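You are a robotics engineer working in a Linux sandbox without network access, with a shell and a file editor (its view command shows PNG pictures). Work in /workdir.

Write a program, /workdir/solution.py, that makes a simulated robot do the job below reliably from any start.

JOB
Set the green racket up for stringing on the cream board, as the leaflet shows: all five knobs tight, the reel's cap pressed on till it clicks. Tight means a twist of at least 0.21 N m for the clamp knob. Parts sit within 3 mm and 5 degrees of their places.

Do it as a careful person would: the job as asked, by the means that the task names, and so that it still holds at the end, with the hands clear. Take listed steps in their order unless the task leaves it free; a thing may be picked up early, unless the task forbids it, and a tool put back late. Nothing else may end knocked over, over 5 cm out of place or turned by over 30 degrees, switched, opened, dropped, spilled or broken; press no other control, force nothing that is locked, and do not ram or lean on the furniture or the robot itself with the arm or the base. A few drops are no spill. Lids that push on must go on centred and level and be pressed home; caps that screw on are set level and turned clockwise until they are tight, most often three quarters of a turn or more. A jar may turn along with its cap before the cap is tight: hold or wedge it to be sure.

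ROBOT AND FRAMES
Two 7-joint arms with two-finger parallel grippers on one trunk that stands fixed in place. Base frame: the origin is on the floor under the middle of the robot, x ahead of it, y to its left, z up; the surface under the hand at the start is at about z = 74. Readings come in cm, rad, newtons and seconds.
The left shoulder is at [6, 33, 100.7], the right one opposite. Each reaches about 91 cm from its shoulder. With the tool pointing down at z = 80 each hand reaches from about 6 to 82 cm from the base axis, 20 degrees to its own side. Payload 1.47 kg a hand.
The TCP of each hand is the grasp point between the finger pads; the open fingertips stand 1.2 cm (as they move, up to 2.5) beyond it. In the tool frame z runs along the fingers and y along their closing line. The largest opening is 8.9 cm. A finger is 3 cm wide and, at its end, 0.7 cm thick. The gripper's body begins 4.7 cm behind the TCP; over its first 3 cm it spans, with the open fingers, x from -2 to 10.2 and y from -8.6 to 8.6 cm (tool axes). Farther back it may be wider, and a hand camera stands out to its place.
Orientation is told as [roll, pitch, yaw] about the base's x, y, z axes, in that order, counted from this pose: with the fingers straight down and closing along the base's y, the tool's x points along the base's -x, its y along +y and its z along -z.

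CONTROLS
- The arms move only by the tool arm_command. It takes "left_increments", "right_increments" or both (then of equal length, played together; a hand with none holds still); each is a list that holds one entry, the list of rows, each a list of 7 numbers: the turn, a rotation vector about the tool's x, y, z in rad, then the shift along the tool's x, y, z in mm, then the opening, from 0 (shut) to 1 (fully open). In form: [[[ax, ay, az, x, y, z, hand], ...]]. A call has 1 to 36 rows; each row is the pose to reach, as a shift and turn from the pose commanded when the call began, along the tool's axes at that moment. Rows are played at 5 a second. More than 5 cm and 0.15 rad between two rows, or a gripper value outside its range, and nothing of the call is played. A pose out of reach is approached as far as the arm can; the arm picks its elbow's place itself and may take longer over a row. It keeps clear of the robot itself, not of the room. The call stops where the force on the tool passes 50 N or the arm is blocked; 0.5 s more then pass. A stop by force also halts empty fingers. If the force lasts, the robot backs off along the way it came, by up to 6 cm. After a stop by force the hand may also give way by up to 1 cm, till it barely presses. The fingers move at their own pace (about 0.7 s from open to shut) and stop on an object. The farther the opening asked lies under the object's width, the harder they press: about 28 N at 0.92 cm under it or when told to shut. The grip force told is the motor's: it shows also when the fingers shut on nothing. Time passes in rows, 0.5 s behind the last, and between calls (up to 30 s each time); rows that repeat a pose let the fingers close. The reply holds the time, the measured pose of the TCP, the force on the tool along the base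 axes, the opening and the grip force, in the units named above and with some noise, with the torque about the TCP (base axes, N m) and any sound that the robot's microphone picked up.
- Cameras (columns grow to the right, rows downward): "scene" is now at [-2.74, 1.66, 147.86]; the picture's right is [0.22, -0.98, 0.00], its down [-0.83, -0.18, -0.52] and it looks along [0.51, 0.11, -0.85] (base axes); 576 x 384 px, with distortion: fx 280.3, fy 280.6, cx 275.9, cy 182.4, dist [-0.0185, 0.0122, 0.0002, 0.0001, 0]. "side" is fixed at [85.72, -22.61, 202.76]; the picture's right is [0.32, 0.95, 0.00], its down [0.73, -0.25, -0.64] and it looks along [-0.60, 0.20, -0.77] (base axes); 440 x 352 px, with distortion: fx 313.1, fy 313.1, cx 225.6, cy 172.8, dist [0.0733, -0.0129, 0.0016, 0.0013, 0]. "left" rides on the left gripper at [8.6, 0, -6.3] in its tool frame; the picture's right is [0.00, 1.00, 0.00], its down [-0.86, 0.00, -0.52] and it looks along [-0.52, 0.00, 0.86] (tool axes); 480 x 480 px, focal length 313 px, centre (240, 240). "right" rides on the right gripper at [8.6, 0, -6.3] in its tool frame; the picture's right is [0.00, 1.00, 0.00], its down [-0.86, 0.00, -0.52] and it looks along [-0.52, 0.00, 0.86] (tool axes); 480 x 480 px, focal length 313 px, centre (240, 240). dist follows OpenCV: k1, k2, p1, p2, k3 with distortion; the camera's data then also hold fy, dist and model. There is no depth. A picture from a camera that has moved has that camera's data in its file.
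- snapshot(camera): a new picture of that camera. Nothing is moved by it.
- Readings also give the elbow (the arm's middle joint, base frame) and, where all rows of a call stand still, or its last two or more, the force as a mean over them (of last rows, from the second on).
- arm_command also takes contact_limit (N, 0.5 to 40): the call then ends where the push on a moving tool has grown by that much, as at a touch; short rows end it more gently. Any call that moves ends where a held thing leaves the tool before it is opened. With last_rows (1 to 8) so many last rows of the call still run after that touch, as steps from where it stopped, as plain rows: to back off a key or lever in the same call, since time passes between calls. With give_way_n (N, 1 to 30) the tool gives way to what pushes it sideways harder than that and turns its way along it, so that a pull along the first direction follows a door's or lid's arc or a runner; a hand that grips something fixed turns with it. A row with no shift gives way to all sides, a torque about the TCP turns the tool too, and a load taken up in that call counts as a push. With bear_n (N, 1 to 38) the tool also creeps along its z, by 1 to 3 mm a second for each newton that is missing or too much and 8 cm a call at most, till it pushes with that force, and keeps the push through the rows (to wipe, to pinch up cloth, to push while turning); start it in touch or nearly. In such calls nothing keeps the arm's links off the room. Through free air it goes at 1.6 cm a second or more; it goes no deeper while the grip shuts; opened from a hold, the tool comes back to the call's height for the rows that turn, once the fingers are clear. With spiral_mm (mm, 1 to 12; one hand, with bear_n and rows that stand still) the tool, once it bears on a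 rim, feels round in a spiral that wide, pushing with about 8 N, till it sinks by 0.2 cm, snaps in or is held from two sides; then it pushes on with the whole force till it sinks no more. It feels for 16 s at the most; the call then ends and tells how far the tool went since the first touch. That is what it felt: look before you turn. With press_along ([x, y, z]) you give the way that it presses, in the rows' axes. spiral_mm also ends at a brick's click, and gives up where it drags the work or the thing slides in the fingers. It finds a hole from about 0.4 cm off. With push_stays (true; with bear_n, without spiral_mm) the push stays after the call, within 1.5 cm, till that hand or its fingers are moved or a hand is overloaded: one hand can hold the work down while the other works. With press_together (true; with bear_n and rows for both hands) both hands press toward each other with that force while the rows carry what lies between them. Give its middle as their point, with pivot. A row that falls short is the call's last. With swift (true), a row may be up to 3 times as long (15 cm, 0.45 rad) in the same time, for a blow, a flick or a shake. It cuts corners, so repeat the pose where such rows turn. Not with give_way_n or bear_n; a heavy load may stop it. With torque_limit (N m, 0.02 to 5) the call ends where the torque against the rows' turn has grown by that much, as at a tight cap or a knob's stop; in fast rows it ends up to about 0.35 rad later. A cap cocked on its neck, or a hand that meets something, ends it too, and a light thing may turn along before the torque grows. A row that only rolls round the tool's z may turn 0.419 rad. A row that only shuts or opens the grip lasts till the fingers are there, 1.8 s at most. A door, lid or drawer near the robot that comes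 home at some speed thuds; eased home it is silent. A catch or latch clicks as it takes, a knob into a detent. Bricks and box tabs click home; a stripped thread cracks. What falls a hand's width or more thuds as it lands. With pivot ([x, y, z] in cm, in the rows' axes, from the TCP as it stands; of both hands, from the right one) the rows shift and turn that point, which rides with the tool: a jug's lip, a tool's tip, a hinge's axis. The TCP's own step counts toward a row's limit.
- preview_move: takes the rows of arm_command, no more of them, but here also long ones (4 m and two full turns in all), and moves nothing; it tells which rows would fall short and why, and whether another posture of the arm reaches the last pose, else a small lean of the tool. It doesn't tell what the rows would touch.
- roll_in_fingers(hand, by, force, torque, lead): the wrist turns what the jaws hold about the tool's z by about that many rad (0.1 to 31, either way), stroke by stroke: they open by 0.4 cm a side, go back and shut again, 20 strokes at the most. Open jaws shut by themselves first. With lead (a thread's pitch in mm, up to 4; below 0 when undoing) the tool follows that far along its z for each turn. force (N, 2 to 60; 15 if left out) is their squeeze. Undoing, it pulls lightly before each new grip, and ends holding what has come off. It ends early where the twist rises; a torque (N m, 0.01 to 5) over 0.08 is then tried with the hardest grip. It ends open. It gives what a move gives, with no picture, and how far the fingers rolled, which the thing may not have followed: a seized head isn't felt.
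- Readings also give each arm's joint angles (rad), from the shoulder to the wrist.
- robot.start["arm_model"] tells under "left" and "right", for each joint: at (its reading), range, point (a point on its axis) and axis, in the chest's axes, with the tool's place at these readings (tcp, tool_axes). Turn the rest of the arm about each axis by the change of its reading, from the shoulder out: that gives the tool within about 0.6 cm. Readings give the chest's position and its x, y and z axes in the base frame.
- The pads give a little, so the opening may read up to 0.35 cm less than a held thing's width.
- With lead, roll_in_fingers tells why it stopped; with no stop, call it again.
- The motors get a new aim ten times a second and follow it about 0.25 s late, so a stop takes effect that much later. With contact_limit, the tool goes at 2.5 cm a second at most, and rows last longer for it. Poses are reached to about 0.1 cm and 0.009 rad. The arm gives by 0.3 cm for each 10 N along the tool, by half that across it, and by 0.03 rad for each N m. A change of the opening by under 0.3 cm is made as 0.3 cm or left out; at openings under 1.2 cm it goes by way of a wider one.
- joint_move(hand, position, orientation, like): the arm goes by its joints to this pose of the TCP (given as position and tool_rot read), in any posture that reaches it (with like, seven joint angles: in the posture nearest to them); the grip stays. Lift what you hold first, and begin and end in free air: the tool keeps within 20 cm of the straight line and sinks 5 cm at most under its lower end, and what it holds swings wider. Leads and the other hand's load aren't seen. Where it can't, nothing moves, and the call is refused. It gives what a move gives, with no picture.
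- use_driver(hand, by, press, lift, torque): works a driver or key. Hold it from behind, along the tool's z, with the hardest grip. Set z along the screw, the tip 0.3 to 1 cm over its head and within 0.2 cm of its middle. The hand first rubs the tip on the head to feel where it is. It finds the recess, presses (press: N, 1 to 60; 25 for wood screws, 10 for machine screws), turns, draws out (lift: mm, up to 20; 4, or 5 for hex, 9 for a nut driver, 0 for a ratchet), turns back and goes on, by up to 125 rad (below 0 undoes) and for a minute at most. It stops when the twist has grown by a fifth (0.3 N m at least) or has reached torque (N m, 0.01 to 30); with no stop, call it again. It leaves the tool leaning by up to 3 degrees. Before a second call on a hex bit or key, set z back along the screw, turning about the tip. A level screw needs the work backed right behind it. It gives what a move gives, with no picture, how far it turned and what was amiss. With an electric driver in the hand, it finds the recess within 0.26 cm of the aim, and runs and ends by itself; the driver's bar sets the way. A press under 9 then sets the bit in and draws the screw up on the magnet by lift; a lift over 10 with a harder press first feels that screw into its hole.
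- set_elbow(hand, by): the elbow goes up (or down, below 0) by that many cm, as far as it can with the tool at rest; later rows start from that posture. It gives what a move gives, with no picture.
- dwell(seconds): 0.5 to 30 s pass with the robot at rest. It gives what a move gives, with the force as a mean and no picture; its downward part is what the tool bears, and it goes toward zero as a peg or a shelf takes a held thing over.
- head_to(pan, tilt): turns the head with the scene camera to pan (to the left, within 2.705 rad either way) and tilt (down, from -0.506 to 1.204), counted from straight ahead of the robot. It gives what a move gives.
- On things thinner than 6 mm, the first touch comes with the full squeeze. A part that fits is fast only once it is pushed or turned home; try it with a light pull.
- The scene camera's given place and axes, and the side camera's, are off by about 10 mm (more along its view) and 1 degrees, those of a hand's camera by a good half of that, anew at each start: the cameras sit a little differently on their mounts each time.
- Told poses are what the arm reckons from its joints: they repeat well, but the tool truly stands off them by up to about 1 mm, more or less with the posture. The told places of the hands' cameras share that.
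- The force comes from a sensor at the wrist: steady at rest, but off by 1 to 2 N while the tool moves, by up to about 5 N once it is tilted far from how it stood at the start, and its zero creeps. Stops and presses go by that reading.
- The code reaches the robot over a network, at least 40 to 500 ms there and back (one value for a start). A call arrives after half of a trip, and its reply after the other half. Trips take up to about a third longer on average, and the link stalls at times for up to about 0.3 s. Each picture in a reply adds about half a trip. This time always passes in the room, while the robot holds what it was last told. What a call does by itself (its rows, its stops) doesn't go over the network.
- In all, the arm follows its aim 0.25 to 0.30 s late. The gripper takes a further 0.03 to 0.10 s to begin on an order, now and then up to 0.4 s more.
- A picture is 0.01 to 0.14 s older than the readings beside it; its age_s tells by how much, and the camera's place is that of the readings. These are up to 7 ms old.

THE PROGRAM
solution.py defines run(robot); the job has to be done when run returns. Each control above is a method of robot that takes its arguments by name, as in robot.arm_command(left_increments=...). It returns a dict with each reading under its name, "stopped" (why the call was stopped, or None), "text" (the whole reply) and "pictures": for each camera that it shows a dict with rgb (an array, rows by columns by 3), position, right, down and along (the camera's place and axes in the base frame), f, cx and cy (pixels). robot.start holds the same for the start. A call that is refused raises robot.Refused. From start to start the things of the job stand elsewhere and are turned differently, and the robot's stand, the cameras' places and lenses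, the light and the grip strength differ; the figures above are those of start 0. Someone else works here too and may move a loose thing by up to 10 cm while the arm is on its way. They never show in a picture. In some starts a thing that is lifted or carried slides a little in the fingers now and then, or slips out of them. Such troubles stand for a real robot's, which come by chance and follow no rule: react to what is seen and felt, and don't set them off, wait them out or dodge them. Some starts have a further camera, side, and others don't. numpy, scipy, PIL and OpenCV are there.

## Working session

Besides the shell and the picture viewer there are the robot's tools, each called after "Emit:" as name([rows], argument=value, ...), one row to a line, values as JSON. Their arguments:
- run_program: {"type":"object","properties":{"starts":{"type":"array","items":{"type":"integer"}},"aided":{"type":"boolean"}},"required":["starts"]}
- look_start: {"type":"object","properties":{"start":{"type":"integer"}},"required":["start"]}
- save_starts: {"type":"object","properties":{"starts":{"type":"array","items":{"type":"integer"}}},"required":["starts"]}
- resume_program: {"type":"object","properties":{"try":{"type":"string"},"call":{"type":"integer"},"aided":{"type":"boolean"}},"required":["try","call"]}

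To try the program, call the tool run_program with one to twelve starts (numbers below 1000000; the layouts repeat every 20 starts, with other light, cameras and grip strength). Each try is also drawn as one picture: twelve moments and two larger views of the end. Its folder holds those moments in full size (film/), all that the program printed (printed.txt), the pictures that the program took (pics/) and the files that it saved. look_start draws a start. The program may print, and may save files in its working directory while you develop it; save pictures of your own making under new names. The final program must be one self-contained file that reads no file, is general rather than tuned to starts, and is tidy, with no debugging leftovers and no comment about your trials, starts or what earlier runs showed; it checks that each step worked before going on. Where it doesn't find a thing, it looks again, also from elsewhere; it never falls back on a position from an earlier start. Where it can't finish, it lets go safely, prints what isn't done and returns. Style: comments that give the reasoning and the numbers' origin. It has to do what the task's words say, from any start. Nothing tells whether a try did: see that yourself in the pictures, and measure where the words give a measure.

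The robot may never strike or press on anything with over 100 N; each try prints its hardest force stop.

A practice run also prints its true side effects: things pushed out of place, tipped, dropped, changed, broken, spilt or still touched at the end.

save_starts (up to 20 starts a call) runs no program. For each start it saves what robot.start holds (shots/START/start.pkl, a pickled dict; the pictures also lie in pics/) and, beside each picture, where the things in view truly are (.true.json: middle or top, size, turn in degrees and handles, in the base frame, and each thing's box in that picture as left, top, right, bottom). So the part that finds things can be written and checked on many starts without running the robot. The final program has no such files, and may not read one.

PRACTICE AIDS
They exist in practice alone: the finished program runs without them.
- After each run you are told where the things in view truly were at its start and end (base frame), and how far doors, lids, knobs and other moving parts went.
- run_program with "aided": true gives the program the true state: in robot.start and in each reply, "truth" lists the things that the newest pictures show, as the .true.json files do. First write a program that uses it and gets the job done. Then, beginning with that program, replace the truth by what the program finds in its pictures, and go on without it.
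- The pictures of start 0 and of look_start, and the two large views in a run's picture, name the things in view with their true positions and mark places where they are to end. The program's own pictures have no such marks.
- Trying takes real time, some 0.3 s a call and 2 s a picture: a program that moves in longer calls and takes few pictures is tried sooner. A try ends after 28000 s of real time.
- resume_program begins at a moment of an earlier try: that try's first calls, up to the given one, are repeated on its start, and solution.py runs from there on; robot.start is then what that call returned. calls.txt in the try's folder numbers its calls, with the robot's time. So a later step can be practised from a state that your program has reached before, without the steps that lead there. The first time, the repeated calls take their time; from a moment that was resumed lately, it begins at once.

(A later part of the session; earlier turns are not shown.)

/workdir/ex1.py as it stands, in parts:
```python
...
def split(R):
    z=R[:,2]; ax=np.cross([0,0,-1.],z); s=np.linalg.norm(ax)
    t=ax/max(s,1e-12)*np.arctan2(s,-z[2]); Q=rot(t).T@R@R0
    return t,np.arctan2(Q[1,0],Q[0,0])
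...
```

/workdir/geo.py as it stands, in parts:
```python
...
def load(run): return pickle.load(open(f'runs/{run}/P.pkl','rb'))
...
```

```bash
cd /workdir && cat geo.py g1.py g2.py g3.py; cat mont.py; cat solution.py | tail -60
```

```text
import numpy as np, cv2, pickle
from scipy.spatial.transform import Rotation as Rot
from scipy.ndimage import map_coordinates
from scipy.optimize import least_squares
def rot(v): return Rot.from_rotvec(np.asarray(v,float)).as_matrix()
def load(run): return pickle.load(open(f'runs/{run}/P.pkl','rb'))
class Cam:
    def __init__(s,p,he=np.zeros(8)):
        R=np.array([p['right'],p['down'],p['along']],float).T
        u,_,vt=np.linalg.svd(R); R=u@vt
        s.p=np.array(p['position'])+R@he[3:6]; s.R=R@rot(he[:3]); s.f=p['f']*(1+he[6]); s.k=he[7]; s.c=np.array([p['cx'],p['cy']])-0.5; s.rgb=p['rgb']
    def proj(s,P):
        q=(np.asarray(P,float)-s.p)@s.R; u=q[...,:2]/np.maximum(q[...,2:],1e-3)
        return u*(1+s.k*(u**2).sum(-1,keepdims=True))*s.f+s.c
    def ray(s,uv):
        u=(np.asarray(uv,float)-s.c)/s.f; u=u/(1+s.k*(u**2).sum(-1,keepdims=True))
        d=np.concatenate([u,np.ones(u.shape[:-1]+(1,))],-1)@s.R.T
        return d/np.linalg.norm(d,axis=-1,keepdims=True)
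    def on(s,uv,z):
        d=s.ray(uv); return s.p+d*((z-s.p[2])/d[...,2:])
def ortho(c,z,x0,x1,y0,y1,res):
    X,Y=np.meshgrid(np.arange(x1,x0,-res),np.arange(y1,y0,-res),indexing='ij')
    uv=c.proj(np.dstack([X,Y,X*0+z])).astype(np.float32)
    return cv2.remap(c.rgb,uv[...,0],uv[...,1],cv2.INTER_CUBIC)
def tri(cs,uvs):
    A=np.zeros((3,3));b=np.zeros(3)
    for c,uv in zip(cs,uvs):
        d=c.ray(uv);M=np.eye(3)-np.outer(d,d);A+=M;b+=M@c.p
    return np.linalg.solve(A,b)
from geo import *
P=load('005_start0')
names=[n for n in P if n[1] in 'bs']
def ridge(rgb):
    g=np.log(rgb.astype(np.float32).mean(2)+8)
    return cv2.GaussianBlur(g,(0,0),3)-cv2.GaussianBlur(g,(0,0),0.7)
RG={n:ridge(P[n]['rgb']) for n in names}
def okmask(rgb):
    g=cv2.medianBlur(rgb,7).mean(2); return cv2.erode((g>70).astype(np.uint8),np.ones((9,9),np.uint8))
OK={n:okmask(P[n]['rgb']) for n in names}
t=np.linspace(0,2*np.pi,240,endpoint=False)+0.005
def model(x,dt=0):
    a,b,n=x[4:7]; tt=t+dt
    r=(np.abs(np.cos(tt)/a)**n+np.abs(np.sin(tt)/b)**n)**(-1/n)
    Q=np.c_[r*np.cos(tt)*(1+x[7]*np.sin(tt)),r*np.sin(tt),0*t]
    L=np.c_[np.zeros(60),np.linspace(13,35,60)+dt,np.zeros(60)]
    return np.vstack([Q,L])@rot([0,0,x[3]]).T+x[:3]
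x=np.r_[36.7,10.9,76,-0.052,10.6,12.1,2.2,0,np.zeros(16),np.zeros(3*len(names))]
def cam(x,n):
    c=Cam(P[n],x[8:16] if n[0]=='r' else x[16:24]); i=names.index(n); c.p=c.p+x[24+3*i:27+3*i]; return c
for it,rad in enumerate([25,20,12,6,3,2,2]):
    obs=[]
    for n in names:
        c=cam(x,n); u=c.proj(model(x)); T=c.proj(model(x,1e-3))-u; N=np.c_[T[:,1],-T[:,0]]; N/=np.linalg.norm(N,axis=1)[:,None]
        ok=(u>5).all(1)&(u<474).all(1)&((model(x)-c.p)@c.R[:,2]>3); s=np.arange(-rad,rad+.1,.25)
        S=u[:,None]+N[:,None]*s[:,None]
        pr=np.mean([map_coordinates(RG[n],[S[...,1]+k*N[:,:1],S[...,0]-k*N[:,1:]],order=1) for k in(-2,-1,0,1,2)],0)*map_coordinates(OK[n],[S[...,1],S[...,0]],order=0)
        j=pr.argmax(1); ok&=(pr.max(1)>0.03)&(j>0)&(j<len(s)-1)
        w=np.maximum(pr-0.5*pr.max(1)[:,None],0)*(abs(s-s[j][:,None])<1.6); d=(w*s).sum(1)/(w.sum(1)+1e-9)
        obs.append((n,ok,N[ok],(u+N*d[:,None])[ok]))
    def res(x,split=False):
        M=model(x); r=[((cam(x,n).proj(M[ok])-e)*N).sum(1) for n,ok,N,e in obs]
        if split: return r
        return np.concatenate(r+[x[24:]/0.05*0.6,x[8:24]/np.tile([.02,.02,.02,.6,.6,.6,.01,.01],2)*0.3])
    x=least_squares(res,x,loss='cauchy',f_scale=max(0.5,rad/6),x_scale='jac',max_nfev=20).x
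np.set_printoptions(precision=4,suppress=True,linewidth=150)
print(x[:8]);print(x[8:16]);print(x[16:24])
for i,(o,r) in enumerate(zip(obs,res(x,True))): print(o[0],len(r),np.round(np.median(abs(r)),2) if len(r) else 0,np.round(x[24+3*i:27+3*i]*10,2))
pickle.dump((x,names),open('cal0.pkl','wb'))
from geo import *
exec(open('g1.py').read().split("x=np.r_[36.7")[0].split("from geo import *")[1])
np.set_printoptions(precision=4,suppress=True,linewidth=150)
x0,allnames=pickle.load(open('cal0.pkl','rb'))
out={}
for h in 'rl':
    names=[n for n in allnames if n[0]==h and n!='ls2']
    x=np.r_[x0[:8],(x0[8:14] if h=='r' else x0[16:22]),np.zeros(3*len(names))]
    def cam(x,n):
        c=Cam(P[n],np.r_[x[8:14],0,0]); i=names.index(n); c.p=c.p+x[14+3*i:17+3*i]; return c
    for it,rad in enumerate([4,3,2,2]):
        obs=[]
        for n in names:
            c=cam(x,n); u=c.proj(model(x)); T=c.proj(model(x,1e-3))-u; N=np.c_[T[:,1],-T[:,0]]; N/=np.linalg.norm(N,axis=1)[:,None]
            ok=(u>5).all(1)&(u<474).all(1)&((model(x)-c.p)@c.R[:,2]>3); s=np.arange(-rad,rad+.1,.25)
            S=u[:,None]+N[:,None]*s[:,None]
            pr=np.mean([map_coordinates(RG[n],[S[...,1]+k*N[:,:1],S[...,0]-k*N[:,1:]],order=1) for k in(-2,-1,0,1,2)],0)*map_coordinates(OK[n],[S[...,1],S[...,0]],order=0)
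            j=pr.argmax(1); ok&=(pr.max(1)>0.03)&(j>0)&(j<len(s)-1)
            w=np.maximum(pr-0.5*pr.max(1)[:,None],0)*(abs(s-s[j][:,None])<1.6); d=(w*s).sum(1)/(w.sum(1)+1e-9)
            obs.append((n,ok,N[ok],(u+N*d[:,None])[ok]))
        def res(x,split=False):
            M=model(x); r=[((cam(x,n).proj(M[ok])-e)*N).sum(1) for n,ok,N,e in obs]
            if split: return r
            return np.concatenate(r+[x[14:]/0.03*0.3,x[8:14]/np.array([.02,.02,.02,.6,.6,.6])*0.1])
        x=least_squares(res,x,loss='soft_l1',f_scale=0.3,x_scale='jac',max_nfev=20).x
    print(x[:8],x[8:14]); print(np.round(x[14:].reshape(-1,3).T*10,2))
    out[h]=(x[:4],np.r_[x[8:14],0,0],{n:x[14+3*i:17+3*i] for i,n in enumerate(names)})
pickle.dump(out,open('cal1.pkl','wb'))
from crop import *
np.set_printoptions(precision=3,suppress=True,linewidth=170)
# generic: features are circles (centre, r; arc rule) and cylinder silhouettes, dims free
def edges(c,u,N,rad):
    L=np.sqrt(c.rgb.astype(np.float32)+4); s=np.arange(-rad-1,rad+1.01,.25); S=u[:,None]+N[:,None]*s[:,None]
    pr=np.mean([cv2.remap(L,(S[...,0]-k*N[:,1:]).astype(np.float32),(S[...,1]+k*N[:,:1]).astype(np.float32),cv2.INTER_LINEAR) for k in(-1,0,1)],0)
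    g=np.linalg.norm(pr[:,8:]-pr[:,:-8],axis=2); s=s[4:-4]
    j=(g*np.exp(-0.5*(s/rad)**2)).argmax(1); w=np.maximum(g-0.7*g[np.arange(len(j)),j][:,None],0)*(abs(s-s[j][:,None])<1.3)
    return (w*s).sum(1)/(w.sum(1)+1e-9),g[np.arange(len(j)),j]
def circ(c,o,r,z,arc,n=24):
    a0=np.arctan2(c.p[1]-o[1],c.p[0]-o[0]); lo,hi={'all':(-3.1,3.1),'near':(-1.2,1.2),'far':(1.9,4.38)}[arc]
    a=a0+np.linspace(lo,hi,n); return np.c_[o[0]+r*np.cos(a),o[1]+r*np.sin(a),a*0+z],np.c_[-np.sin(a),np.cos(a),0*a]
def sil(c,o,r,z0,z1,n=14):
    a0=np.arctan2(c.p[1]-o[1],c.p[0]-o[0]); b=np.arccos(r/np.hypot(c.p[1]-o[1],c.p[0]-o[0])); a=np.repeat([a0-b,a0+b],n)
    return np.c_[o[0]+r*np.cos(a),o[1]+r*np.sin(a),np.tile(np.linspace(z0,z1,n),2)],np.tile([0,0,1.],(2*n,1))
def seg(a,b,n=12):
    a=np.array(a,float);b=np.array(b,float); return a+(b-a)*np.linspace(.08,.92,n)[:,None],np.tile(b-a,(n,1))
def fit(names,model,x,rads=(8,5,3,2,1.5,1.5),prior=1.0):
    x=np.array(x,float); x0=x.copy(); cs=[C(n) if isinstance(n,str) else n for n in names]
    def M(c,x): m=model(c,x); return np.vstack([a for a,b in m]),np.vstack([b for a,b in m])
    for rad in rads:
        obs=[]
        for c in cs:
            Q,T=M(c,x); u=c.proj(Q); t=c.proj(Q+1e-3*T)-u; N=np.c_[t[:,1],-t[:,0]]; N/=np.linalg.norm(N,axis=1)[:,None]
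            d,g=edges(c,u,N,rad); ok=(u>4).all(1)&(u<475).all(1)&(g>0.35)
            obs.append((c,ok,N[ok],(u+N*d[:,None])[ok]))
        f=lambda x:np.concatenate([((c.proj(M(c,x)[0][ok])-e)*N).sum(1) for c,ok,N,e in obs]+[(x-x0)*prior])
        x=least_squares(f,x,loss='cauchy',f_scale=max(.4,rad/4),max_nfev=12).x
    print('   n',len(f(x)),'med',np.round(np.median(abs(f(x))),2),end='  ')
    return x,[(c,M(c,x)[0]) for c in cs]
def toboard(h,p): b=CAL[h][0]; return (np.array(p)[:2]-b[:2])@rot([0,0,b[3]])[:2,:2]
def frboard(h,p): b=CAL[h][0]; return b[:2]+rot([0,0,b[3]])[:2,:2]@p
show=[]
if __name__=='__main__':
  def stud(c,x): return [sil(c,x,x[2],76.5,x[3]-0.3,30),circ(c,x,x[4],x[3],'all',16)]
  for nm,h,vs,b,top in [('A','r',['rs0','rs1','rb0','rb1','rb3','rb4','rb5'],(10.85,-6.9),82.6),('B','r',['rs2','rs3','rb1','rb2','rb4'],(-10.85,-6.9),82.6),
    ('C','r',['rb0','rb1','rb3','rb4','rb5'],(10.85,6.9),82.6),('D','r',['rb1','rb2','rb3','rb4'],(-10.85,6.9),82.6),
    ('C','l',['lb0','lb1','lb3','lb4'],(10.85,6.9),82.6),('D','l',['lb2','lb1','lb3','lb4'],(-10.85,6.9),82.6),
    ('E','l',['ls0','ls1','lb1','lb4','lb5','ls3'],(2.25,32.6),82.6),('F','l',['ls0','ls1','lb1','lb4','lb5','ls3'],(-2.25,32.6),81.7),('G','l',['ls2','ls3','lb1','lb4','lb5'],(7.2,22.4),81.2)]:
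    x,m=fit(vs,stud,[*frboard(h,b),.4,top,.28]); print(nm,h,toboard(h,x),x[2:]); show.append((*m[0],[*x[:2],80]))
  def post(c,x): return [sil(c,x,x[2],75.2,x[3]-.2),circ(c,x,x[2],x[3],'near'),circ(c,x,x[2],x[4],'near'),circ(c,x,x[5],x[6],'all'),sil(c,x,x[7],x[3]+.1,x[3]+.6,6),circ(c,x,x[7],x[3],'near')]
  for p in ((38.3,-20.7),(39.3,-14.8)):
    x,m=fit(['rp0','rp1','rp2'],post,[*p,1.7,78.4,74.8,.46,79.4,.9]); print('post',x); show.append((*m[2],[*x[:2],77.2]))
  def disc(c,x): return [circ(c,x,x[2],x[3],'all',40),circ(c,x,x[2],x[4],'near'),circ(c,x,x[5],x[3],'all')]
  x,m=fit(['rp0','rp1','rp2','rp3'],disc,[26.7,-14.9,1.7,75.8,74.8,.5]); print('pad',x); show.append((*m[1],[*x[:2],75.3]))
  x,m=fit(['lp0','lp1','lp2','lp3'],disc,[47.5,57.2,1.4,75.7,74.8,.45]); print('ring',x); show.append((*m[1],[*x[:2],75.3]))
  def reel(c,x): return disc(c,x)+[circ(c,x,x[2],x[6],'near'),circ(c,x,x[2],x[7],'near')]
  x,m=fit(['lp5','lp6','lp2'],reel,[29.8,63.2,2.9,77,76.7,.45,74,74.3],(4,3,2,1.5)); print('reel',x); show.append((*m[1],[*x[:2],75.5]))
  def knob(c,x):
    a=np.linspace(0,6.28,64);r=lambda a:x[2]+x[3]*np.cos(8*(a-x[7])); p=lambda a,z:np.c_[x[0]+r(a)*np.cos(a),x[1]+r(a)*np.sin(a),a*0+z]
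    b=np.arctan2(c.p[1]-x[1],c.p[0]-x[0])+np.linspace(-1,1,24)
    return [(p(a,x[4]),(p(a+1e-3,0)-p(a,0))*1e3),(p(b,x[5]),(p(b+1e-3,0)-p(b,0))*1e3),circ(c,x,x[6],x[4],'all')]
  x,m=fit(['rp0','rp1','rp2','rp3'],knob,[32.5,-14.9,1.52,.08,76.7,75.4,.4,0]); print('knob',x); show.append((*m[2],[*x[:2],75.7]))
  def cap(c,x): return [circ(c,x,x[2],x[3],'all'),circ(c,x,x[2],x[4],'near'),sil(c,x,x[2],75,76.4,8)]
  p=tri([C('lp3'),C('lp4')],[(479-(1546-1345)/.56,479-(1296-1076)/.56),(479-(1729-1614)/.56,479-(1223-1076)/.56)]); print(p)
  x,m=fit(['lp1','lp2','lp3','lp4'],cap,[*p[:2],.9,76.7,74.8]); print('cap',x); show.append((*m[2],[*x[:2],75.7]))
  def box(c,x):
    Rr=rot([0,0,x[2]]); w=lambda a,b,z:np.array([x[0],x[1],0])+Rr@[a,b,z]
    co=[(x[3],x[4]),(-x[3],x[4]),(-x[3],-x[4]),(x[3],-x[4])]
    return [seg(w(*co[i],x[5]),w(*co[i-1],x[5]),20) for i in range(4)]+[circ(c,w(x[6],0,0),x[7],x[5],'all'),circ(c,w(-x[8],0,0),x[9],x[5],'all')]
  x,m=fit(['lp0','lp1','lp2','lp3'],box,[52.6,63,0,3.6,1.3,76,2.25,.5,2.25,.5]); print('bar',x); show.append((*m[1],[*x[:2],75.7]))
  x,m=fit(['lp0','lp1','lp2','lp3'],box,[56.4,55.9,np.radians(43),3.6,1.7,79.2,2.25,.5,2.25,.5]); print('saddle',x); show.append((*m[1],[*x[:2],78]))
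  show=show[8:]+[show[0]]
  crops([(c,p) for c,q,p in show],half=3.6,size=300,cols=6,draw=lambda k,c:show[k][1])
import sys,pickle,numpy as np,cv2
# usage: mont.py run cols scale names...
run,cols,sc=sys.argv[1],int(sys.argv[2]),float(sys.argv[3])
P=pickle.load(open(f'runs/{run}/P.pkl','rb'))
names=sys.argv[4:] or list(P)
ims=[]
for n in names:
    im=P[n]['rgb'][::-1,::-1,::-1].copy()
    im=cv2.resize(im,None,fx=sc,fy=sc,interpolation=cv2.INTER_CUBIC)
    cv2.putText(im,n,(5,im.shape[0]-8),0,0.6,(0,255,255),1); ims.append(im)
while len(ims)%cols: ims.append(ims[0]*0)
cv2.imwrite('v/a.png',np.vstack([np.hstack(ims[i:i+cols]) for i in range(0,len(ims),cols)]))
        q,Q=s.pose(h)
        if not quiet or (not kw and (r['stopped'] or np.linalg.norm(q-p)>0.5 or np.linalg.norm(rv(Q@R.T))>0.03)): s.say(h,np.round(p,2))
        return r
    def say(s,h,tag=''):
        r=s.r; print(tag,h[0],r[h+'_position'],r[h+'_tool_rot'],'F',r[h+'_ft_force'],'T',r[h+'_torque'],'w',r[h+'_grip_width'],r[h+'_grip_force'],(r["stopped"] or "")[11:90],[ (k,v) for k,v in r.items() if 'sound' in k or 'heard' in k] or '')
    def fine(s,h,p,R,tol=0.04,n=5):
        for i in range(n):
            s.move(h,p,R); q,Q=s.pose(h)
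            if np.linalg.norm((q-p)[:2])<tol and abs(q[2]-p[2])<0.1: break
    def look(s,h,tgt,d,yaw,off,name,pitch=None):
        # the camera d from the target, off rad from the vertical, on the camera's side
        R=rpy([0,(0.42-off) if pitch is None else pitch,yaw])
        c=np.array(tgt,float)+d*(Rz(yaw)@np.array([-np.sin(off),0,np.cos(off)]))
        s.move(h,c-R@CAM,R); return s.snap(h,name)
    def snap(s,h,name):
        s.r=s.robot.dwell(seconds=0.5)
        r=s.robot.snapshot(camera=h); p=dict(r['pictures'][h]); p['truth']=r.get('truth'); p['hand']=h
        if h in('left','right'): p['pose']=s.pose(h); p['w']=s.r[h+'_grip_width']; p['q']=s.r[h+'_joint angles']
        s.P[name]=p; pickle.dump(s.P,open('P.pkl','wb')); return p
H=np.pi/2
def ext(w): return 2.53-5.5+np.sqrt(5.5**2-(w/2-0.9)**2)
BP={'right':(36.6956,10.8811,-0.0493),'left':(36.73,10.89,-0.0491)}
def stud(h,b): q=BP[h]; return np.array(q[:2])+Rz(q[2])[:2,:2]@b
def D(yaw): return Rz(yaw)@R0
def hold(x,h,g,n=4,**kw):
    x.g[h]=g; x.r=x.robot.arm_command(**{h+'_increments':[[[0,0,0,0,0,0,g]]*n]},**kw); return x.r
def extra(x,tag=''):
    print('   ',tag,x.r['clock'],{k:v for k,v in x.r.items() if not any(s in k for s in('position','tool_rot','ft_force','_torque','grip_','joint','elbow','chest','head pan','text','truth','pictures','clock','stopped','mean force'))})
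def pick(x,h,xy,ztip,w,yaw,R=None,up=9):
    R=D(yaw) if R is None else R
    p=np.array([*xy,ztip])-R[:,2]*ext(w)
    x.move(h,[*x.pose(h)[0][:2],max(x.pose(h)[0][2],90)],x.pose(h)[1])
    x.move(h,[*(p-R[:,2]*6)[:2],90],R,g=min(1,(w+1.6)/8.9)); x.move(h,p-R[:,2]*5,R); x.fine(h,p-R[:,2]*1.0,R)
    x.move(h,p,R,step=.5,contact_limit=6); x.fine(h,p,R)
    hold(x,h,0,1); hold(x,h,x.g[h],3); q,Q=x.pose(h)
    x.move(h,[*q[:2],90],R); x.r=x.robot.dwell(seconds=.5)
    return Q.T@(np.array([*xy,ztip])-q)
def hover(x,h,xy,z,R,off):
    p=np.array([*xy,z])-R@off
    x.move(h,[*p[:2],90],R); x.move(h,p+[0,0,.5],R); x.fine(h,p,R); return p
def release(x,h,w):
    hold(x,h,min(1,(w+1.2)/8.9),1); hold(x,h,x.g[h],2); q,Q=x.pose(h); x.move(h,[*q[:2],90],Q)
def put(x,h,b,tip,seat,R,off,w,tag):
    p=hover(x,h,stud(h,b),tip+.4,R,off)
    x.move(h,p-[0,0,tip+.4-seat+.4],R,step=.25,contact_limit=6); q=x.pose(h)[0]; print(tag,'bottom at',round((q+R@off)[2],2),'expected',seat,x.r[h+'_grip_width'],x.r[h+'_ft_force'],bool(x.r['stopped']))
def txt(r): print([l for l in r['text'].split('\n') if not any(s in l for s in('left_','_torque','position','tool_rot','ft_force','grip_','joint','elbow','chest','head pan','clock','mean force'))])
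def run(robot):
    x=X(robot); h='right'; x.g[h]=0
    release(x,h,3.4); x.move(h,[35,-20,100],D(-H))
    h='left'
    off=pick(x,h,(29.74,63.17),74.8,5.8,H)+[0,0,.8]; x.snap(h,'reel'); R=D(H)
    put(x,h,(7.2,22.25),81.2,76.1,R,off,5.8,'reel'); release(x,h,5.8)
    off=pick(x,h,(47.37,57.22),74.95,2.8,H)+[0,0,.15]; x.snap(h,'ring')
    put(x,h,(7.2,22.25),81.2,79.1,R,off,2.8,'ring'); release(x,h,2.8)
    off=pick(x,h,(44.45,69.53),75.1,1.8,H)+[0,0,.3]; x.snap(h,'cap')
    put(x,h,(7.2,22.25),81.2,80,R,off,1.8,'cap'); z0=(R@off)[2]
    for f in (4,8,14,20,28,36):
        hold(x,h,0,8,bear_n=f); print(f,round(x.pose(h)[0][2]+z0,2),x.r['left_ft_force']); txt(x.r)
    x.snap(h,'cap2'); release(x,h,1.8)
    x.look(h,[*stud(h,(7.2,22.25)),81],15,H,.9,'cap3')
```

View /workdir/start0/pics/000_scene.png

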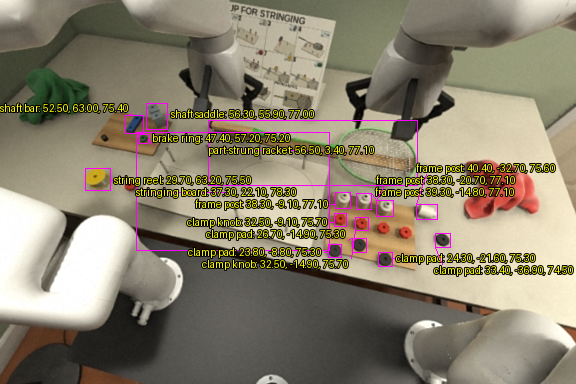

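View /workdir/start0/pics/000_side.png

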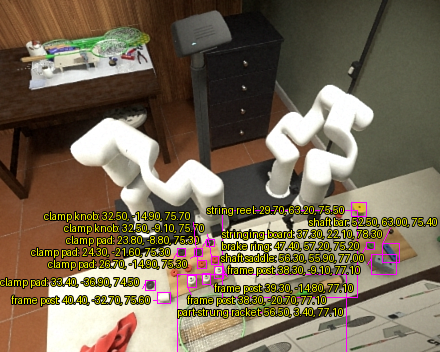

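```bash
cd /workdir && cat tr.py; head -c 9000 tr.txt
```

```text
import json,glob,sys
for s in range(20):
    T={}
    for f in glob.glob(f'shots/{s}/pics/*.true.json'):
        for t in json.load(open(f))['things']:
            T[(t['name'],tuple(t['centre']))]=t
    print('start',s)
    for k in sorted(T):
        t=T[k]; print('   ',t['name'],t['centre'],t['size'],t['yaw'],t['tilt'],{a:b for a,b in t.items() if a not in('name','centre','size','yaw','tilt','box','foot_top_z')} or '')
start 0
    brake ring [47.4, 57.2, 75.2] [2.8, 2.8, 0.9] -101.0 0 
    clamp knob [32.5, -14.9, 75.7] [3.2, 3.2, 1.9] 90.0 0 
    clamp knob [32.5, -9.1, 75.7] [3.2, 3.2, 1.9] 90.0 0 
    clamp pad [23.8, -8.8, 75.3] [3.4, 3.4, 1.0] -117.0 0 
    clamp pad [24.3, -21.6, 75.3] [3.4, 3.4, 1.0] 81.0 0 
    clamp pad [26.7, -14.9, 75.3] [3.4, 3.4, 1.0] -90.0 0 
    clamp pad [33.4, -36.9, 74.5] [3.4, 3.4, 1.0] -144.0 0 
    frame post [38.3, -20.7, 77.1] [3.4, 3.4, 4.6] -90.0 0 
    frame post [38.3, -9.1, 77.1] [3.4, 3.4, 4.6] -90.0 0 
    frame post [39.3, -14.8, 77.1] [3.4, 3.4, 4.6] 134.0 0 
    frame post [40.4, -32.7, 75.6] [3.4, 3.4, 4.6] 171.0 90 
    part-strung racket [56.5, 3.4, 77.1] [66.8, 21.7, 2.4] -90.0 0 
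    shaft bar [52.5, 63.0, 75.4] [2.6, 7.2, 1.2] -90.0 0 
    shaft saddle [56.3, 55.9, 77.0] [3.4, 7.2, 4.4] -47.0 0 
    string reel [29.7, 63.2, 75.5] [5.8, 5.8, 3.0] 18.0 0 
    stringing board [37.3, 22.1, 78.3] [51.0, 27.0, 8.6] -93.0 0 
start 1
    brake ring [57.3, 54.4, 74.4] [2.8, 2.8, 0.9] -107.0 0 
    clamp knob [57.5, -24.9, 75.7] [3.2, 3.2, 1.9] 90.0 0 
    clamp knob [57.5, -19.1, 75.7] [3.2, 3.2, 1.9] 90.0 0 
    clamp pad [48.4, -16.3, 75.2] [3.4, 3.4, 1.0] 178.0 27 
    clamp pad [48.8, -28.8, 75.3] [3.4, 3.4, 1.0] -38.0 0 
    clamp pad [51.3, -21.9, 75.3] [3.4, 3.4, 1.0] 71.0 0 
    clamp pad [53.6, -45.0, 74.5] [3.4, 3.4, 1.0] 27.0 0 
    frame post [63.3, -36.5, 77.1] [3.4, 3.4, 4.6] -90.0 0 
    frame post [63.3, -30.7, 77.1] [3.4, 3.4, 4.6] -90.0 0 
    frame post [63.3, -24.9, 77.1] [3.4, 3.4, 4.6] -90.0 0 
    frame post [63.3, -19.1, 77.1] [3.4, 3.4, 4.6] -90.0 0 
    part-strung racket [79.1, -3.6, 77.1] [66.8, 21.7, 2.4] -90.0 0 
    shaft bar [77.5, 53.0, 75.4] [2.6, 7.2, 1.2] -90.0 0 
    shaft saddle [81.3, 61.5, 77.0] [3.4, 7.2, 4.4] 66.0 0 
    string reel [72.7, 45.5, 76.3] [5.8, 5.8, 3.0] -176.0 0 
    stringing board [60.6, 13.1, 78.3] [51.0, 27.0, 8.6] -87.0 0 
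start 2
    brake ring [48.8, 48.2, 74.4] [2.8, 2.8, 0.9] -79.0 0 
    clamp knob [42.5, -19.9, 75.7] [3.2, 3.2, 1.9] 90.0 0 
    clamp knob [42.5, -11.3, 75.7] [3.2, 3.2, 1.9] -10.0 0 
    clamp pad [33.2, -33.1, 75.2] [3.4, 3.4, 1.0] 55.0 26 
    clamp pad [34.5, -25.3, 75.3] [3.4, 3.4, 1.0] -180.0 0 
    clamp pad [36.7, -15.2, 75.3] [3.4, 3.4, 1.0] -139.0 0 
    clamp pad [48.3, -43.8, 74.5] [3.4, 3.4, 1.0] 161.0 0 
    frame post [48.2, -33.0, 77.1] [3.4, 3.4, 4.6] -111.0 0 
    frame post [48.3, -25.7, 77.1] [3.4, 3.4, 4.6] -90.0 0 
    frame post [48.3, -19.9, 77.1] [3.4, 3.4, 4.6] -90.0 0 
    frame post [48.3, -14.1, 77.1] [3.4, 3.4, 4.6] -90.0 0 
    part-strung racket [64.9, -3.4, 77.1] [66.8, 21.7, 2.4] -91.0 0 
    shaft bar [63.3, 58.5, 75.4] [2.6, 7.2, 1.2] -88.0 0 
    shaft saddle [42.7, 49.4, 76.2] [3.4, 7.2, 4.4] 172.0 0 
    string reel [43.8, 66.4, 75.5] [5.8, 5.8, 3.0] -74.0 0 
    stringing board [46.5, 18.0, 78.3] [51.0, 27.0, 8.6] -90.0 0 
start 3
    brake ring [43.2, 73.7, 74.4] [2.8, 2.8, 0.9] 40.0 0 
    clamp knob [36.3, -8.0, 75.7] [3.2, 3.2, 1.9] 8.0 0 
    clamp knob [37.5, -14.9, 75.7] [3.2, 3.2, 1.9] 90.0 0 
    clamp pad [28.2, -10.6, 75.2] [3.4, 3.4, 1.0] 63.0 29 
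    clamp pad [31.7, -20.7, 75.3] [3.4, 3.4, 1.0] -90.0 0 
    clamp pad [38.5, -33.0, 74.5] [3.4, 3.4, 1.0] 50.0 0 
    clamp pad [45.0, -36.8, 74.5] [3.4, 3.4, 1.0] 32.0 0 
    frame post [41.5, -26.0, 77.1] [3.4, 3.4, 4.6] 33.0 0 
    frame post [43.3, -20.7, 77.1] [3.4, 3.4, 4.6] -90.0 0 
    frame post [43.3, -14.9, 77.1] [3.4, 3.4, 4.6] -90.0 0 
    frame post [43.3, -9.1, 77.1] [3.4, 3.4, 4.6] -90.0 0 
    part-strung racket [61.0, 2.9, 77.1] [66.8, 21.7, 2.4] -90.0 0 
    shaft bar [58.0, 63.8, 75.4] [2.6, 7.2, 1.2] -90.0 0 
    shaft saddle [61.1, 70.9, 77.0] [3.4, 7.2, 4.4] -142.0 0 
    string reel [45.7, 63.9, 76.0] [5.8, 5.8, 3.0] -59.0 10 
    stringing board [41.5, 23.0, 78.3] [51.0, 27.0, 8.6] -90.0 0 
start 4
    brake ring [36.2, 72.8, 74.4] [2.8, 2.8, 0.9] -117.0 0 
    clamp knob [32.3, -8.5, 75.7] [3.2, 3.2, 1.9] 94.0 0 
    clamp knob [32.7, -14.3, 75.7] [3.2, 3.2, 1.9] 94.0 0 
    clamp pad [25.0, -28.7, 75.3] [3.4, 3.4, 1.0] -42.0 0 
    clamp pad [26.0, -22.2, 75.3] [3.4, 3.4, 1.0] 144.0 0 
    clamp pad [26.5, -8.9, 75.3] [3.4, 3.4, 1.0] -86.0 0 
    clamp pad [26.9, -14.7, 75.3] [3.4, 3.4, 1.0] -86.0 0 
    frame post [31.4, -31.9, 76.3] [3.4, 3.4, 4.6] -26.0 0 
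    frame post [38.0, -8.1, 77.1] [3.4, 3.4, 4.6] -86.0 0 
    frame post [39.3, -25.5, 77.1] [3.4, 3.4, 4.6] -86.0 0 
    frame post [39.6, -31.7, 76.3] [3.4, 3.4, 4.6] -17.0 0 
    part-strung racket [56.0, 2.9, 77.1] [66.8, 21.7, 2.4] -90.0 0 
    shaft bar [52.5, 63.0, 75.4] [2.6, 7.2, 1.2] -90.0 0 
    shaft saddle [28.6, 67.1, 76.2] [3.4, 7.2, 4.4] -47.0 0 
    string reel [32.2, 56.6, 75.5] [5.8, 5.8, 3.0] 15.0 0 
    stringing board [35.3, 23.1, 78.3] [51.0, 27.0, 8.6] -89.0 0 
start 5
    brake ring [42.8, 51.6, 74.4] [2.8, 2.8, 0.9] -27.0 0 
    clamp knob [42.5, -29.9, 75.7] [3.2, 3.2, 1.9] 90.0 0 
    clamp knob [43.3, -20.1, 75.3] [3.2, 3.2, 1.9] -121.0 44 
    clamp pad [35.0, -30.4, 75.3] [3.4, 3.4, 1.0] -116.0 0 
    clamp pad [36.3, -21.5, 75.3] [3.4, 3.4, 1.0] -60.0 0 
    clamp pad [36.6, -44.9, 75.2] [3.4, 3.4, 1.0] -137.0 25 
    clamp pad [45.8, -49.5, 74.5] [3.4, 3.4, 1.0] -169.0 0 
    frame post [48.3, -41.5, 77.1] [3.4, 3.4, 4.6] -90.0 0 
    frame post [48.3, -35.7, 77.1] [3.4, 3.4, 4.6] -90.0 0 
    frame post [48.3, -24.1, 77.1] [3.4, 3.4, 4.6] -90.0 0 
    frame post [52.8, -30.2, 76.7] [3.4, 3.4, 4.6] -105.0 23 
    part-strung racket [66.0, -12.1, 77.1] [66.8, 21.7, 2.4] -90.0 0 
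    shaft bar [62.5, 48.0, 75.4] [2.6, 7.2, 1.2] -90.0 0 
    shaft saddle [56.6, 59.4, 76.9] [3.4, 7.2, 4.4] -60.0 13 
    string reel [43.0, 43.5, 75.5] [5.8, 5.8, 3.0] 149.0 0 
    stringing board [46.5, 8.0, 78.3] [51.0, 27.0, 8.6] -90.0 0 
start 6
    brake ring [55.1, 56.7, 75.2] [2.8, 2.8, 0.9] 37.0 0 
    clamp knob [35.5, -5.2, 75.3] [3.2, 3.2, 1.9] -15.0 48 
    clamp knob [37.5, -14.9, 75.7] [3.2, 3.2, 1.9] 90.0 0 
    clamp pad [29.1, -21.0, 75.3] [3.4, 3.4, 1.0] -78.0 0 
    clamp pad [29.7, -7.8, 75.3] [3.4, 3.4, 1.0] -131.0 0 
    clamp pad [36.4, -33.8, 74.5] [3.4, 3.4, 1.0] -101.0 0 
    clamp pad [44.0, -33.9, 74.5] [3.4, 3.4, 1.0] 87.0 0 
    frame post [43.3, -26.5, 77.1] [3.4, 3.4, 4.6] -90.0 0 
    frame post [43.3, -20.7, 77.1] [3.4, 3.4, 4.6] -90.0 0 
    frame post [43.3, -14.9, 77.1] [3.4, 3.4, 4.6] -90.0 0 
    frame post [43.3, -9.1, 77.1] [3.4, 3.4, 4.6] -90.0 0 
    part-strung racket [61.3, 1.7, 77.1] [66.8, 21.7, 2.4] -88.0 0 
    shaft bar [58.2, 61.9, 75.4] [2.6, 7.2, 1.2] -89.0 0 
    shaft saddle [54.7, 71.6, 77.0] [3.4, 7.2, 4.4] -94.0 0 
    string reel [36.7, 59.3, 75.5] [5.8, 5.8, 3.0] 9.0 0 
    stringing board [42.4, 23.1, 78.3] [51.0, 27.0, 8.6] -90.0 0 
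start 7
    brake ring [55.3, 73.5, 75.2] [2.8, 2.8, 0.9] -133.0 0 
    clamp knob [31.4, -10.3, 75.7] [3.2, 3.2, 1.9] 86.0 0 
    clamp knob [31.7, -4.5, 75.7] [3.2, 3.2, 1.9] 86.0 0 
    clamp pad [24.8, -21.5, 75.3] [3.4, 3.4, 1.0] -94.0 0 
    clamp pad [24.8, -1.4, 75.3] [3.4, 3.4, 1.0] -37.0 0 
    clamp pad [26.0, -10.8, 75.3] [3.4, 3.4, 1.0] 163.0 0 
    clamp pad [30.3, -31.0, 74.5] [3.4, 3.4, 1.0] -51.0 0 
    frame post [36.8, -16.5, 77.1] [3.4, 3.4, 4.6] -94.0 0 
    frame post [37.1, -10.7, 77.1] [3.4, 3.4, 4.6] -94.0 0 
    frame post [37.3, -23.5, 77.1] [3.4, 3.4, 4.6] 161.0 0 
    frame post [37.5, -4.9, 77.1] [3.4, 3.4, 4.6] -94.0 0 
    part-strung racket [54.3, 7.5, 77.1] [66.8, 21.7, 2.4] -90.0 0 
    shaft bar [52.5, 68.0, 75.4] [2.6, 7.2, 1.2] -90.0 0 
    shaft saddle [35.6, 78.3, 76.2] [3.4, 7.2, 4.4] 12.0 0 
    string reel [44.0, 60.4, 76.3] [5.8, 5.8, 3.0] -168.0 0 
    stringing board [35.8, 29.3, 78.3] [51.0, 27.0, 8.6] -91.0 0 
start 8
    brake ring [63.0, 46.3, 74.4] [2.8, 2.8, 0.9] -72.0 0 
    clamp knob [42.5, -9.9, 75.7] [3.2, 3.2, 1.9] 90.0 0 
    clamp knob [43.0, -2.1, 75.7] [3.2, 3.2, 1.9] -153.0 0 
    clamp pad [34.1, -4.9, 75.3] [3.4, 3.4, 1.0] 92.0 0 
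    clamp pad [36.7, -21.5, 75.3] [3.4, 3.4, 1.0] -90.0 0 
    clamp pad [36.8, -29.9, 74.5] [3.4, 3.4, 1.0] 12.0 0 
    clamp pad [59.7, -29.2, 74.5] [3.4, 3.4, 1.0] -107.0 0 
    frame post [48.3, -21.5, 77.1] [3.4, 3.4, 4.6] -90.0 0 
    frame post [48.3, -15.7, 77.1] [3.4, 3.4, 4.6] -90.0 0 
    frame post [48.3, -4.1, 77.1] [3.4, 3.4, 4.6] -90.0 0 
    frame post [50.6, -10.1, 77.1] [3.4, 3.4, 4.6] -134.0 0 
    part-strung racket [66.0, 7.9, 77.1] [66.8, 21.7, 2.4] -90.0 0 
    shaft bar [61.8, 67.8, 75.4] [2.6, 7.2, 1.2] -88.0 0 
    shaft saddle [62.5, 77.5, 77.0] [3.4, 7.2, 4.4] 48.0 0 
    string reel [42.5, 61.5, 75.5] [5.8, 5.8, 3.0] -113.0 0 
    stringing board [46.5, 28.0, 78.3] [51.0, 27.0, 8.6] -90.0 0 
start 9
    brake ring [29.3, 54.4, 74.4] [2.8, 2.8, 0.9] 115.0 0 
    clamp knob [31.4, -38.1, 75.5] [3.2, 3.2, 1.9] 9.0 90 
    clamp knob [31.4, -20.8, 75.7] [3.2, 3.2, 1.9] 93.0 0 
    clamp pad [23.2, -16.3, 75.3] [3.4, 3.4, 1.0
```

```bash
cd /workdir && python3 -c "
import pickle,json
s=pickle.load(open('shots/0/start.pkl','rb'))
print(s.keys())
print(json.dumps(s['arm_model'])[:3000])
print(s['text'][:1500])
print({k:(v if k!='rgb' else v.shape) for k,v in s['pictures']['scene'].items()})
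"; ls shots/0 shots/0/pics; cat runs/011_start0/calls.txt | tail -30 | cut -c1-200
```

```text
dict_keys(['stopped', 'text', 'clock', 'left_position', 'left_tool_rot', 'left_ft_force', 'left_torque', 'left_grip_width', 'left_grip_force', 'left_joint angles', 'left_elbow', 'right_position', 'right_tool_rot', 'right_ft_force', 'right_torque', 'right_grip_width', 'right_grip_force', 'right_joint angles', 'right_elbow', 'chest position', 'chest axes', 'head pan, tilt', 'pictures', 'arm_model'])
{"left": {"at": [1.43606, -0.67684, -0.85765, 2.20837, -0.49899, 1.43449, -2.36457], "range": [[-3.05433, 3.05433], [-2.02458, 2.05949], [-3.05433, 3.05433], [-0.05236, 3.15905], [-3.05433, 3.05433], [-1.65806, 3.10669], [-3.05433, 3.05433]], "point": [[6.0, 33.0, 0.0], [6.0, 33.0, 0.0], [3.53, 51.19, 22.84], [7.83, 49.07, 24.99], [35.31, 27.31, 27.12], [35.31, 27.31, 27.12], [40.74, 21.98, 17.43]], "axis": [[0.0, 0.0, -1.0], [0.9909, 0.1344, 0.0], [0.0842, -0.6207, -0.7795], [0.569, 0.6722, -0.4738], [-0.7074, 0.6938, 0.1348], [0.7003, 0.7139, 0.0004], [-0.0011, 0.0005, 1.0]], "slides": [false, false, false, false, false, false, false], "tcp": [40.76, 21.97, 2.45], "tool_axes": [[-1.0, -0.0013, -0.0011], [-0.0013, 1.0, -0.0005], [0.0011, -0.0005, -1.0]]}, "right": {"at": [0.8238, -0.307, -0.17279, 2.01341, -0.05253, 1.43134, -2.4754], "range": [[-3.05433, 3.05433], [-2.02458, 2.05949], [-3.05433, 3.05433], [-0.05236, 3.15905], [-3.05433, 3.05433], [-1.65806, 3.10669], [-3.05433, 3.05433]], "point": [[6.0, -33.0, 0.0], [6.0, -33.0, 0.0], [-0.02, -39.5, 27.93], [4.0, -36.49, 29.49], [31.76, -15.18, 32.39], [31.76, -15.18, 32.39], [37.73, -10.49, 22.69]], "axis": [[0.0, 0.0, 1.0], [-0.7337, 0.6794, 0.0], [-0.2053, -0.2217, 0.9533], [-0.6114, 0.7896, 0.052], [0.7785, 0.612, -0.1393], [-0.618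, 0.7862, -0.0001], [-0.0001, -0.0002, -1.0]], "slides": [false, false, false, false, false, false, false], "tcp": [37.73, -10.49, 7.71], "tool_axes": [[-1.0, 0.0, 0.0001], [0.0, 1.0, -0.0002], [-0.0001, -0.0002, -1.0]]}}
clock: 0.0
left_position: [40.74, 21.99, 103.16]
left_tool_rot: [0.0, -0.002, 0.001]
left_ft_force: [0.0, 0.0, 0.0]
left_torque: [0.0, 0.0, 0.0]
left_grip_width: 8.88
left_grip_force: 0.1
left_joint angles: [1.436, -0.677, -0.857, 2.208, -0.499, 1.435, -2.365]
left_elbow: [7.81, 49.1, 125.69]
right_position: [37.75, -10.48, 108.39]
right_tool_rot: [0.0, 0.0, 0.0]
right_ft_force: [0.0, 0.0, 0.0]
right_torque: [0.0, 0.0, 0.0]
right_grip_width: 8.88
right_grip_force: 0.1
right_joint angles: [0.824, -0.307, -0.173, 2.014, -0.052, 1.431, -2.475]
right_elbow: [4.02, -36.5, 130.21]
chest position: [0.02, -0.01, 100.69]
chest axes: [[1.0, 0.0004, 0.0], [-0.0004, 1.0, 0.0], [0.0, 0.0, 1.0]]
head pan, tilt: [0.218, 1.019]
{'position': array([ -2.74,   1.66, 147.86]), 'right': array([ 0.2173, -0.9761,  0.    ]), 'down': array([-0.831 , -0.185 , -0.5247]), 'along': array([ 0.5121,  0.114 , -0.8513]), 'f': 280.3, 'cx': 275.9, 'cy': 182.4, 'fy': 280.6, 'dist': array([-0.0185,  0.0122,  0.0002,  0.0001,  0.    ]), 'model': 'radial', 'age_s': 0.118, 'rgb': (384, 576, 3)}
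shots/0:
pics
start.pkl

shots/0/pics:
000_left.json
000_left.png
000_left.true.json
000_right.json
000_right.png
000_right.true.json
000_scene.json
000_scene.png
000_scene.true.json
000_side.json
000_side.png
000_side.true.json
380 712.6 s dwell
381 712.7 s snapshot
382 713.8 s arm_command
383 715.1 s arm_command
384 716.1 s arm_command
385 717.2 s dwell
386 718.2 s arm_command
387 719.3 s arm_command
388 720.3 s arm_command
389 723.3 s arm_command
390 724.6 s arm_command
391 727.8 s arm_command
392 728.9 s arm_command
393 729.9 s arm_command
394 731.1 s arm_command
395 731.9 s arm_command
396 733.7 s arm_command
397 735.0 s arm_command
398 737.2 s arm_command
399 738.3 s dwell
400 739.4 s dwell
401 739.5 s snapshot
402 741.1 s arm_command
403 741.9 s arm_command
404 742.8 s arm_command
405 743.6 s arm_command
406 744.5 s arm_command
407 745.4 s arm_command
408 746.2 s arm_command
409 747.5 s arm_command
```

```bash
cd /workdir && python3 - <<'E'
import re,numpy as np,ast
S={};cur=None
for l in open('tr.txt'):
    if l.startswith('start'): cur=int(l.split()[1]); S[cur]=[]; continue
    m=re.match(r'\s+(.*?) (\[.*?\]) (\[.*?\]) (\S+) (\S+)',l); S[cur].append((m[1],np.array(ast.literal_eval(m[2])),float(m[4]),float(m[5])))
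import pickle; pickle.dump(S,open('truth.pkl','wb'))
rel={}
for s,T in S.items():
    b=[t for t in T if t[0]=='stringing board'][0]; a=np.radians(b[2]+90); R=np.array([[np.cos(a),-np.sin(a)],[np.sin(a),np.cos(a)]]); o=b[1][:2]-R@[0,11.2]
    st=[o+R@v for v in ((10.4,6.82),(10.4,-6.82),(-10.4,6.82),(-10.4,-6.82),(2.2,32.25),(7.2,22.25))]
    r=[t for t in T if 'racket' in t[0]]
    print(s,np.round(o,1),[ (int(round(np.linalg.norm(p-[6,-33]))),int(round(np.linalg.norm(p-[6,33])))) for p in st], np.round(r[0][1][:2]-o,1) if r else None)
    for t in T: rel.setdefault(t[0],[]).append(np.r_[(t[1][:2]-o)@R,min(np.linalg.norm(t[1][:2]-[6,33]),np.linalg.norm(t[1][:2]-[6,-33]))])
for k,v in rel.items(): print(k,np.round(np.min(v,0),1),np.round(np.max(v,0),1))
E
python3 - <<'E'
import cv2,numpy as np
ims=[cv2.imread(f'/workdir/shots/{s}/pics/000_scene.png')[40:300] for s in (1,5,9,11,14,15,16,19,13)]
cv2.imwrite('/workdir/v/a.png',np.vstack([np.hstack(ims[i:i+3]) for i in (0,3,6)]))
E
```

```text
0 [36.7 10.9] [(65, 44), (55, 50), (55, 25), (43, 35), (84, 36), (76, 39)] [19.8 -7.5]
1 [61.2  1.9] [(78, 69), (72, 76), (61, 51), (53, 59), (87, 56), (84, 62)] [17.9 -5.5]
2 [46.5  6.8] [(69, 54), (61, 61), (55, 36), (45, 45), (84, 43), (78, 48)] [ 18.4 -10.2]
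3 [41.5 11.8] [(69, 48), (60, 54), (57, 29), (46, 38), (86, 39), (79, 43)] [19.5 -8.9]
4 [35.5 11.9] [(65, 42), (55, 49), (55, 24), (42, 34), (83, 33), (76, 36)] [20.5 -9. ]
5 [46.5 -3.2] [(63, 59), (56, 67), (47, 42), (38, 53), (75, 43), (71, 50)] [19.5 -8.9]
6 [42.4 11.9] [(70, 49), (60, 54), (58, 30), (46, 38), (86, 40), (80, 44)] [ 18.9 -10.2]
7 [35.6 18.1] [(70, 41), (59, 46), (61, 21), (48, 29), (89, 37), (82, 38)] [ 18.7 -10.6]
8 [46.5 16.8] [(76, 52), (67, 56), (64, 32), (52, 38), (92, 46), (86, 48)] [19.5 -8.9]
9 [34.2  7. ] [(61, 43), (51, 51), (50, 26), (38, 37), (79, 32), (72, 36)] [21.8 -9.1]
10 [37.6  1.8] [(59, 48), (51, 57), (46, 32), (35, 44), (75, 33), (69, 39)] [18.  -7.5]
11 [61.1  2.4] [(78, 70), (71, 75), (61, 51), (53, 58), (89, 57), (85, 63)] [19.9 -9.5]
12 [41.5  6.8] [(65, 50), (57, 57), (53, 32), (41, 41), (81, 38), (75, 43)] [19.5 -8.9]
13 [40.7  6.4] [(65, 49), (56, 56), (52, 31), (41, 41), (81, 37), (75, 42)] [20.3 -8.5]
14 [59.2  2.1] [(76, 68), (70, 74), (60, 49), (51, 57), (87, 55), (83, 61)] [21.8 -9.2]
15 [45.3  6.5] [(68, 54), (59, 60), (55, 35), (44, 44), (83, 42), (77, 47)] [20.8 -8.6]
16 [46.8 11.1] [(72, 53), (63, 59), (59, 34), (48, 42), (88, 44), (82, 48)] [19.2 -8.2]
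17 [36.8 -2.7] [(55, 50), (48, 59), (42, 35), (31, 47), (70, 33), (65, 40)] [19.  -6.8]
18 [35.1 11.7] [(65, 42), (55, 48), (55, 24), (42, 34), (83, 33), (76, 36)] [21.8 -8. ]
19 [63.1  2.3] [(80, 71), (74, 77), (62, 52), (55, 60), (89, 58), (86, 64)] [17.9 -9.4]
brake ring [-7.1 27.7 31.6] [19.5 61.9 72.3]
clamp knob [ -6.9 -45.1  25.9] [  2.3 -16.9  53.9]
clamp pad [-16.2 -53.2  19. ] [ 13.2 -17.5  63. ]
frame post [ -6.9 -48.1  25.4] [  9.2 -19.4  62.5]
part-strung racket [ 17.6 -10.3  54.6] [22.  -6.4 79.3]
shaft bar [13.  50.  48.9] [19.2 54.9 74.2]
shaft saddle [-6.6 42.6 38.9] [23.2 62.6 80.5]
string reel [-9.7 41.6 27.2] [13.8 59.6 67.9]
stringing board [-0.  11.2 30. ] [ 0.  11.2 60. ]
```

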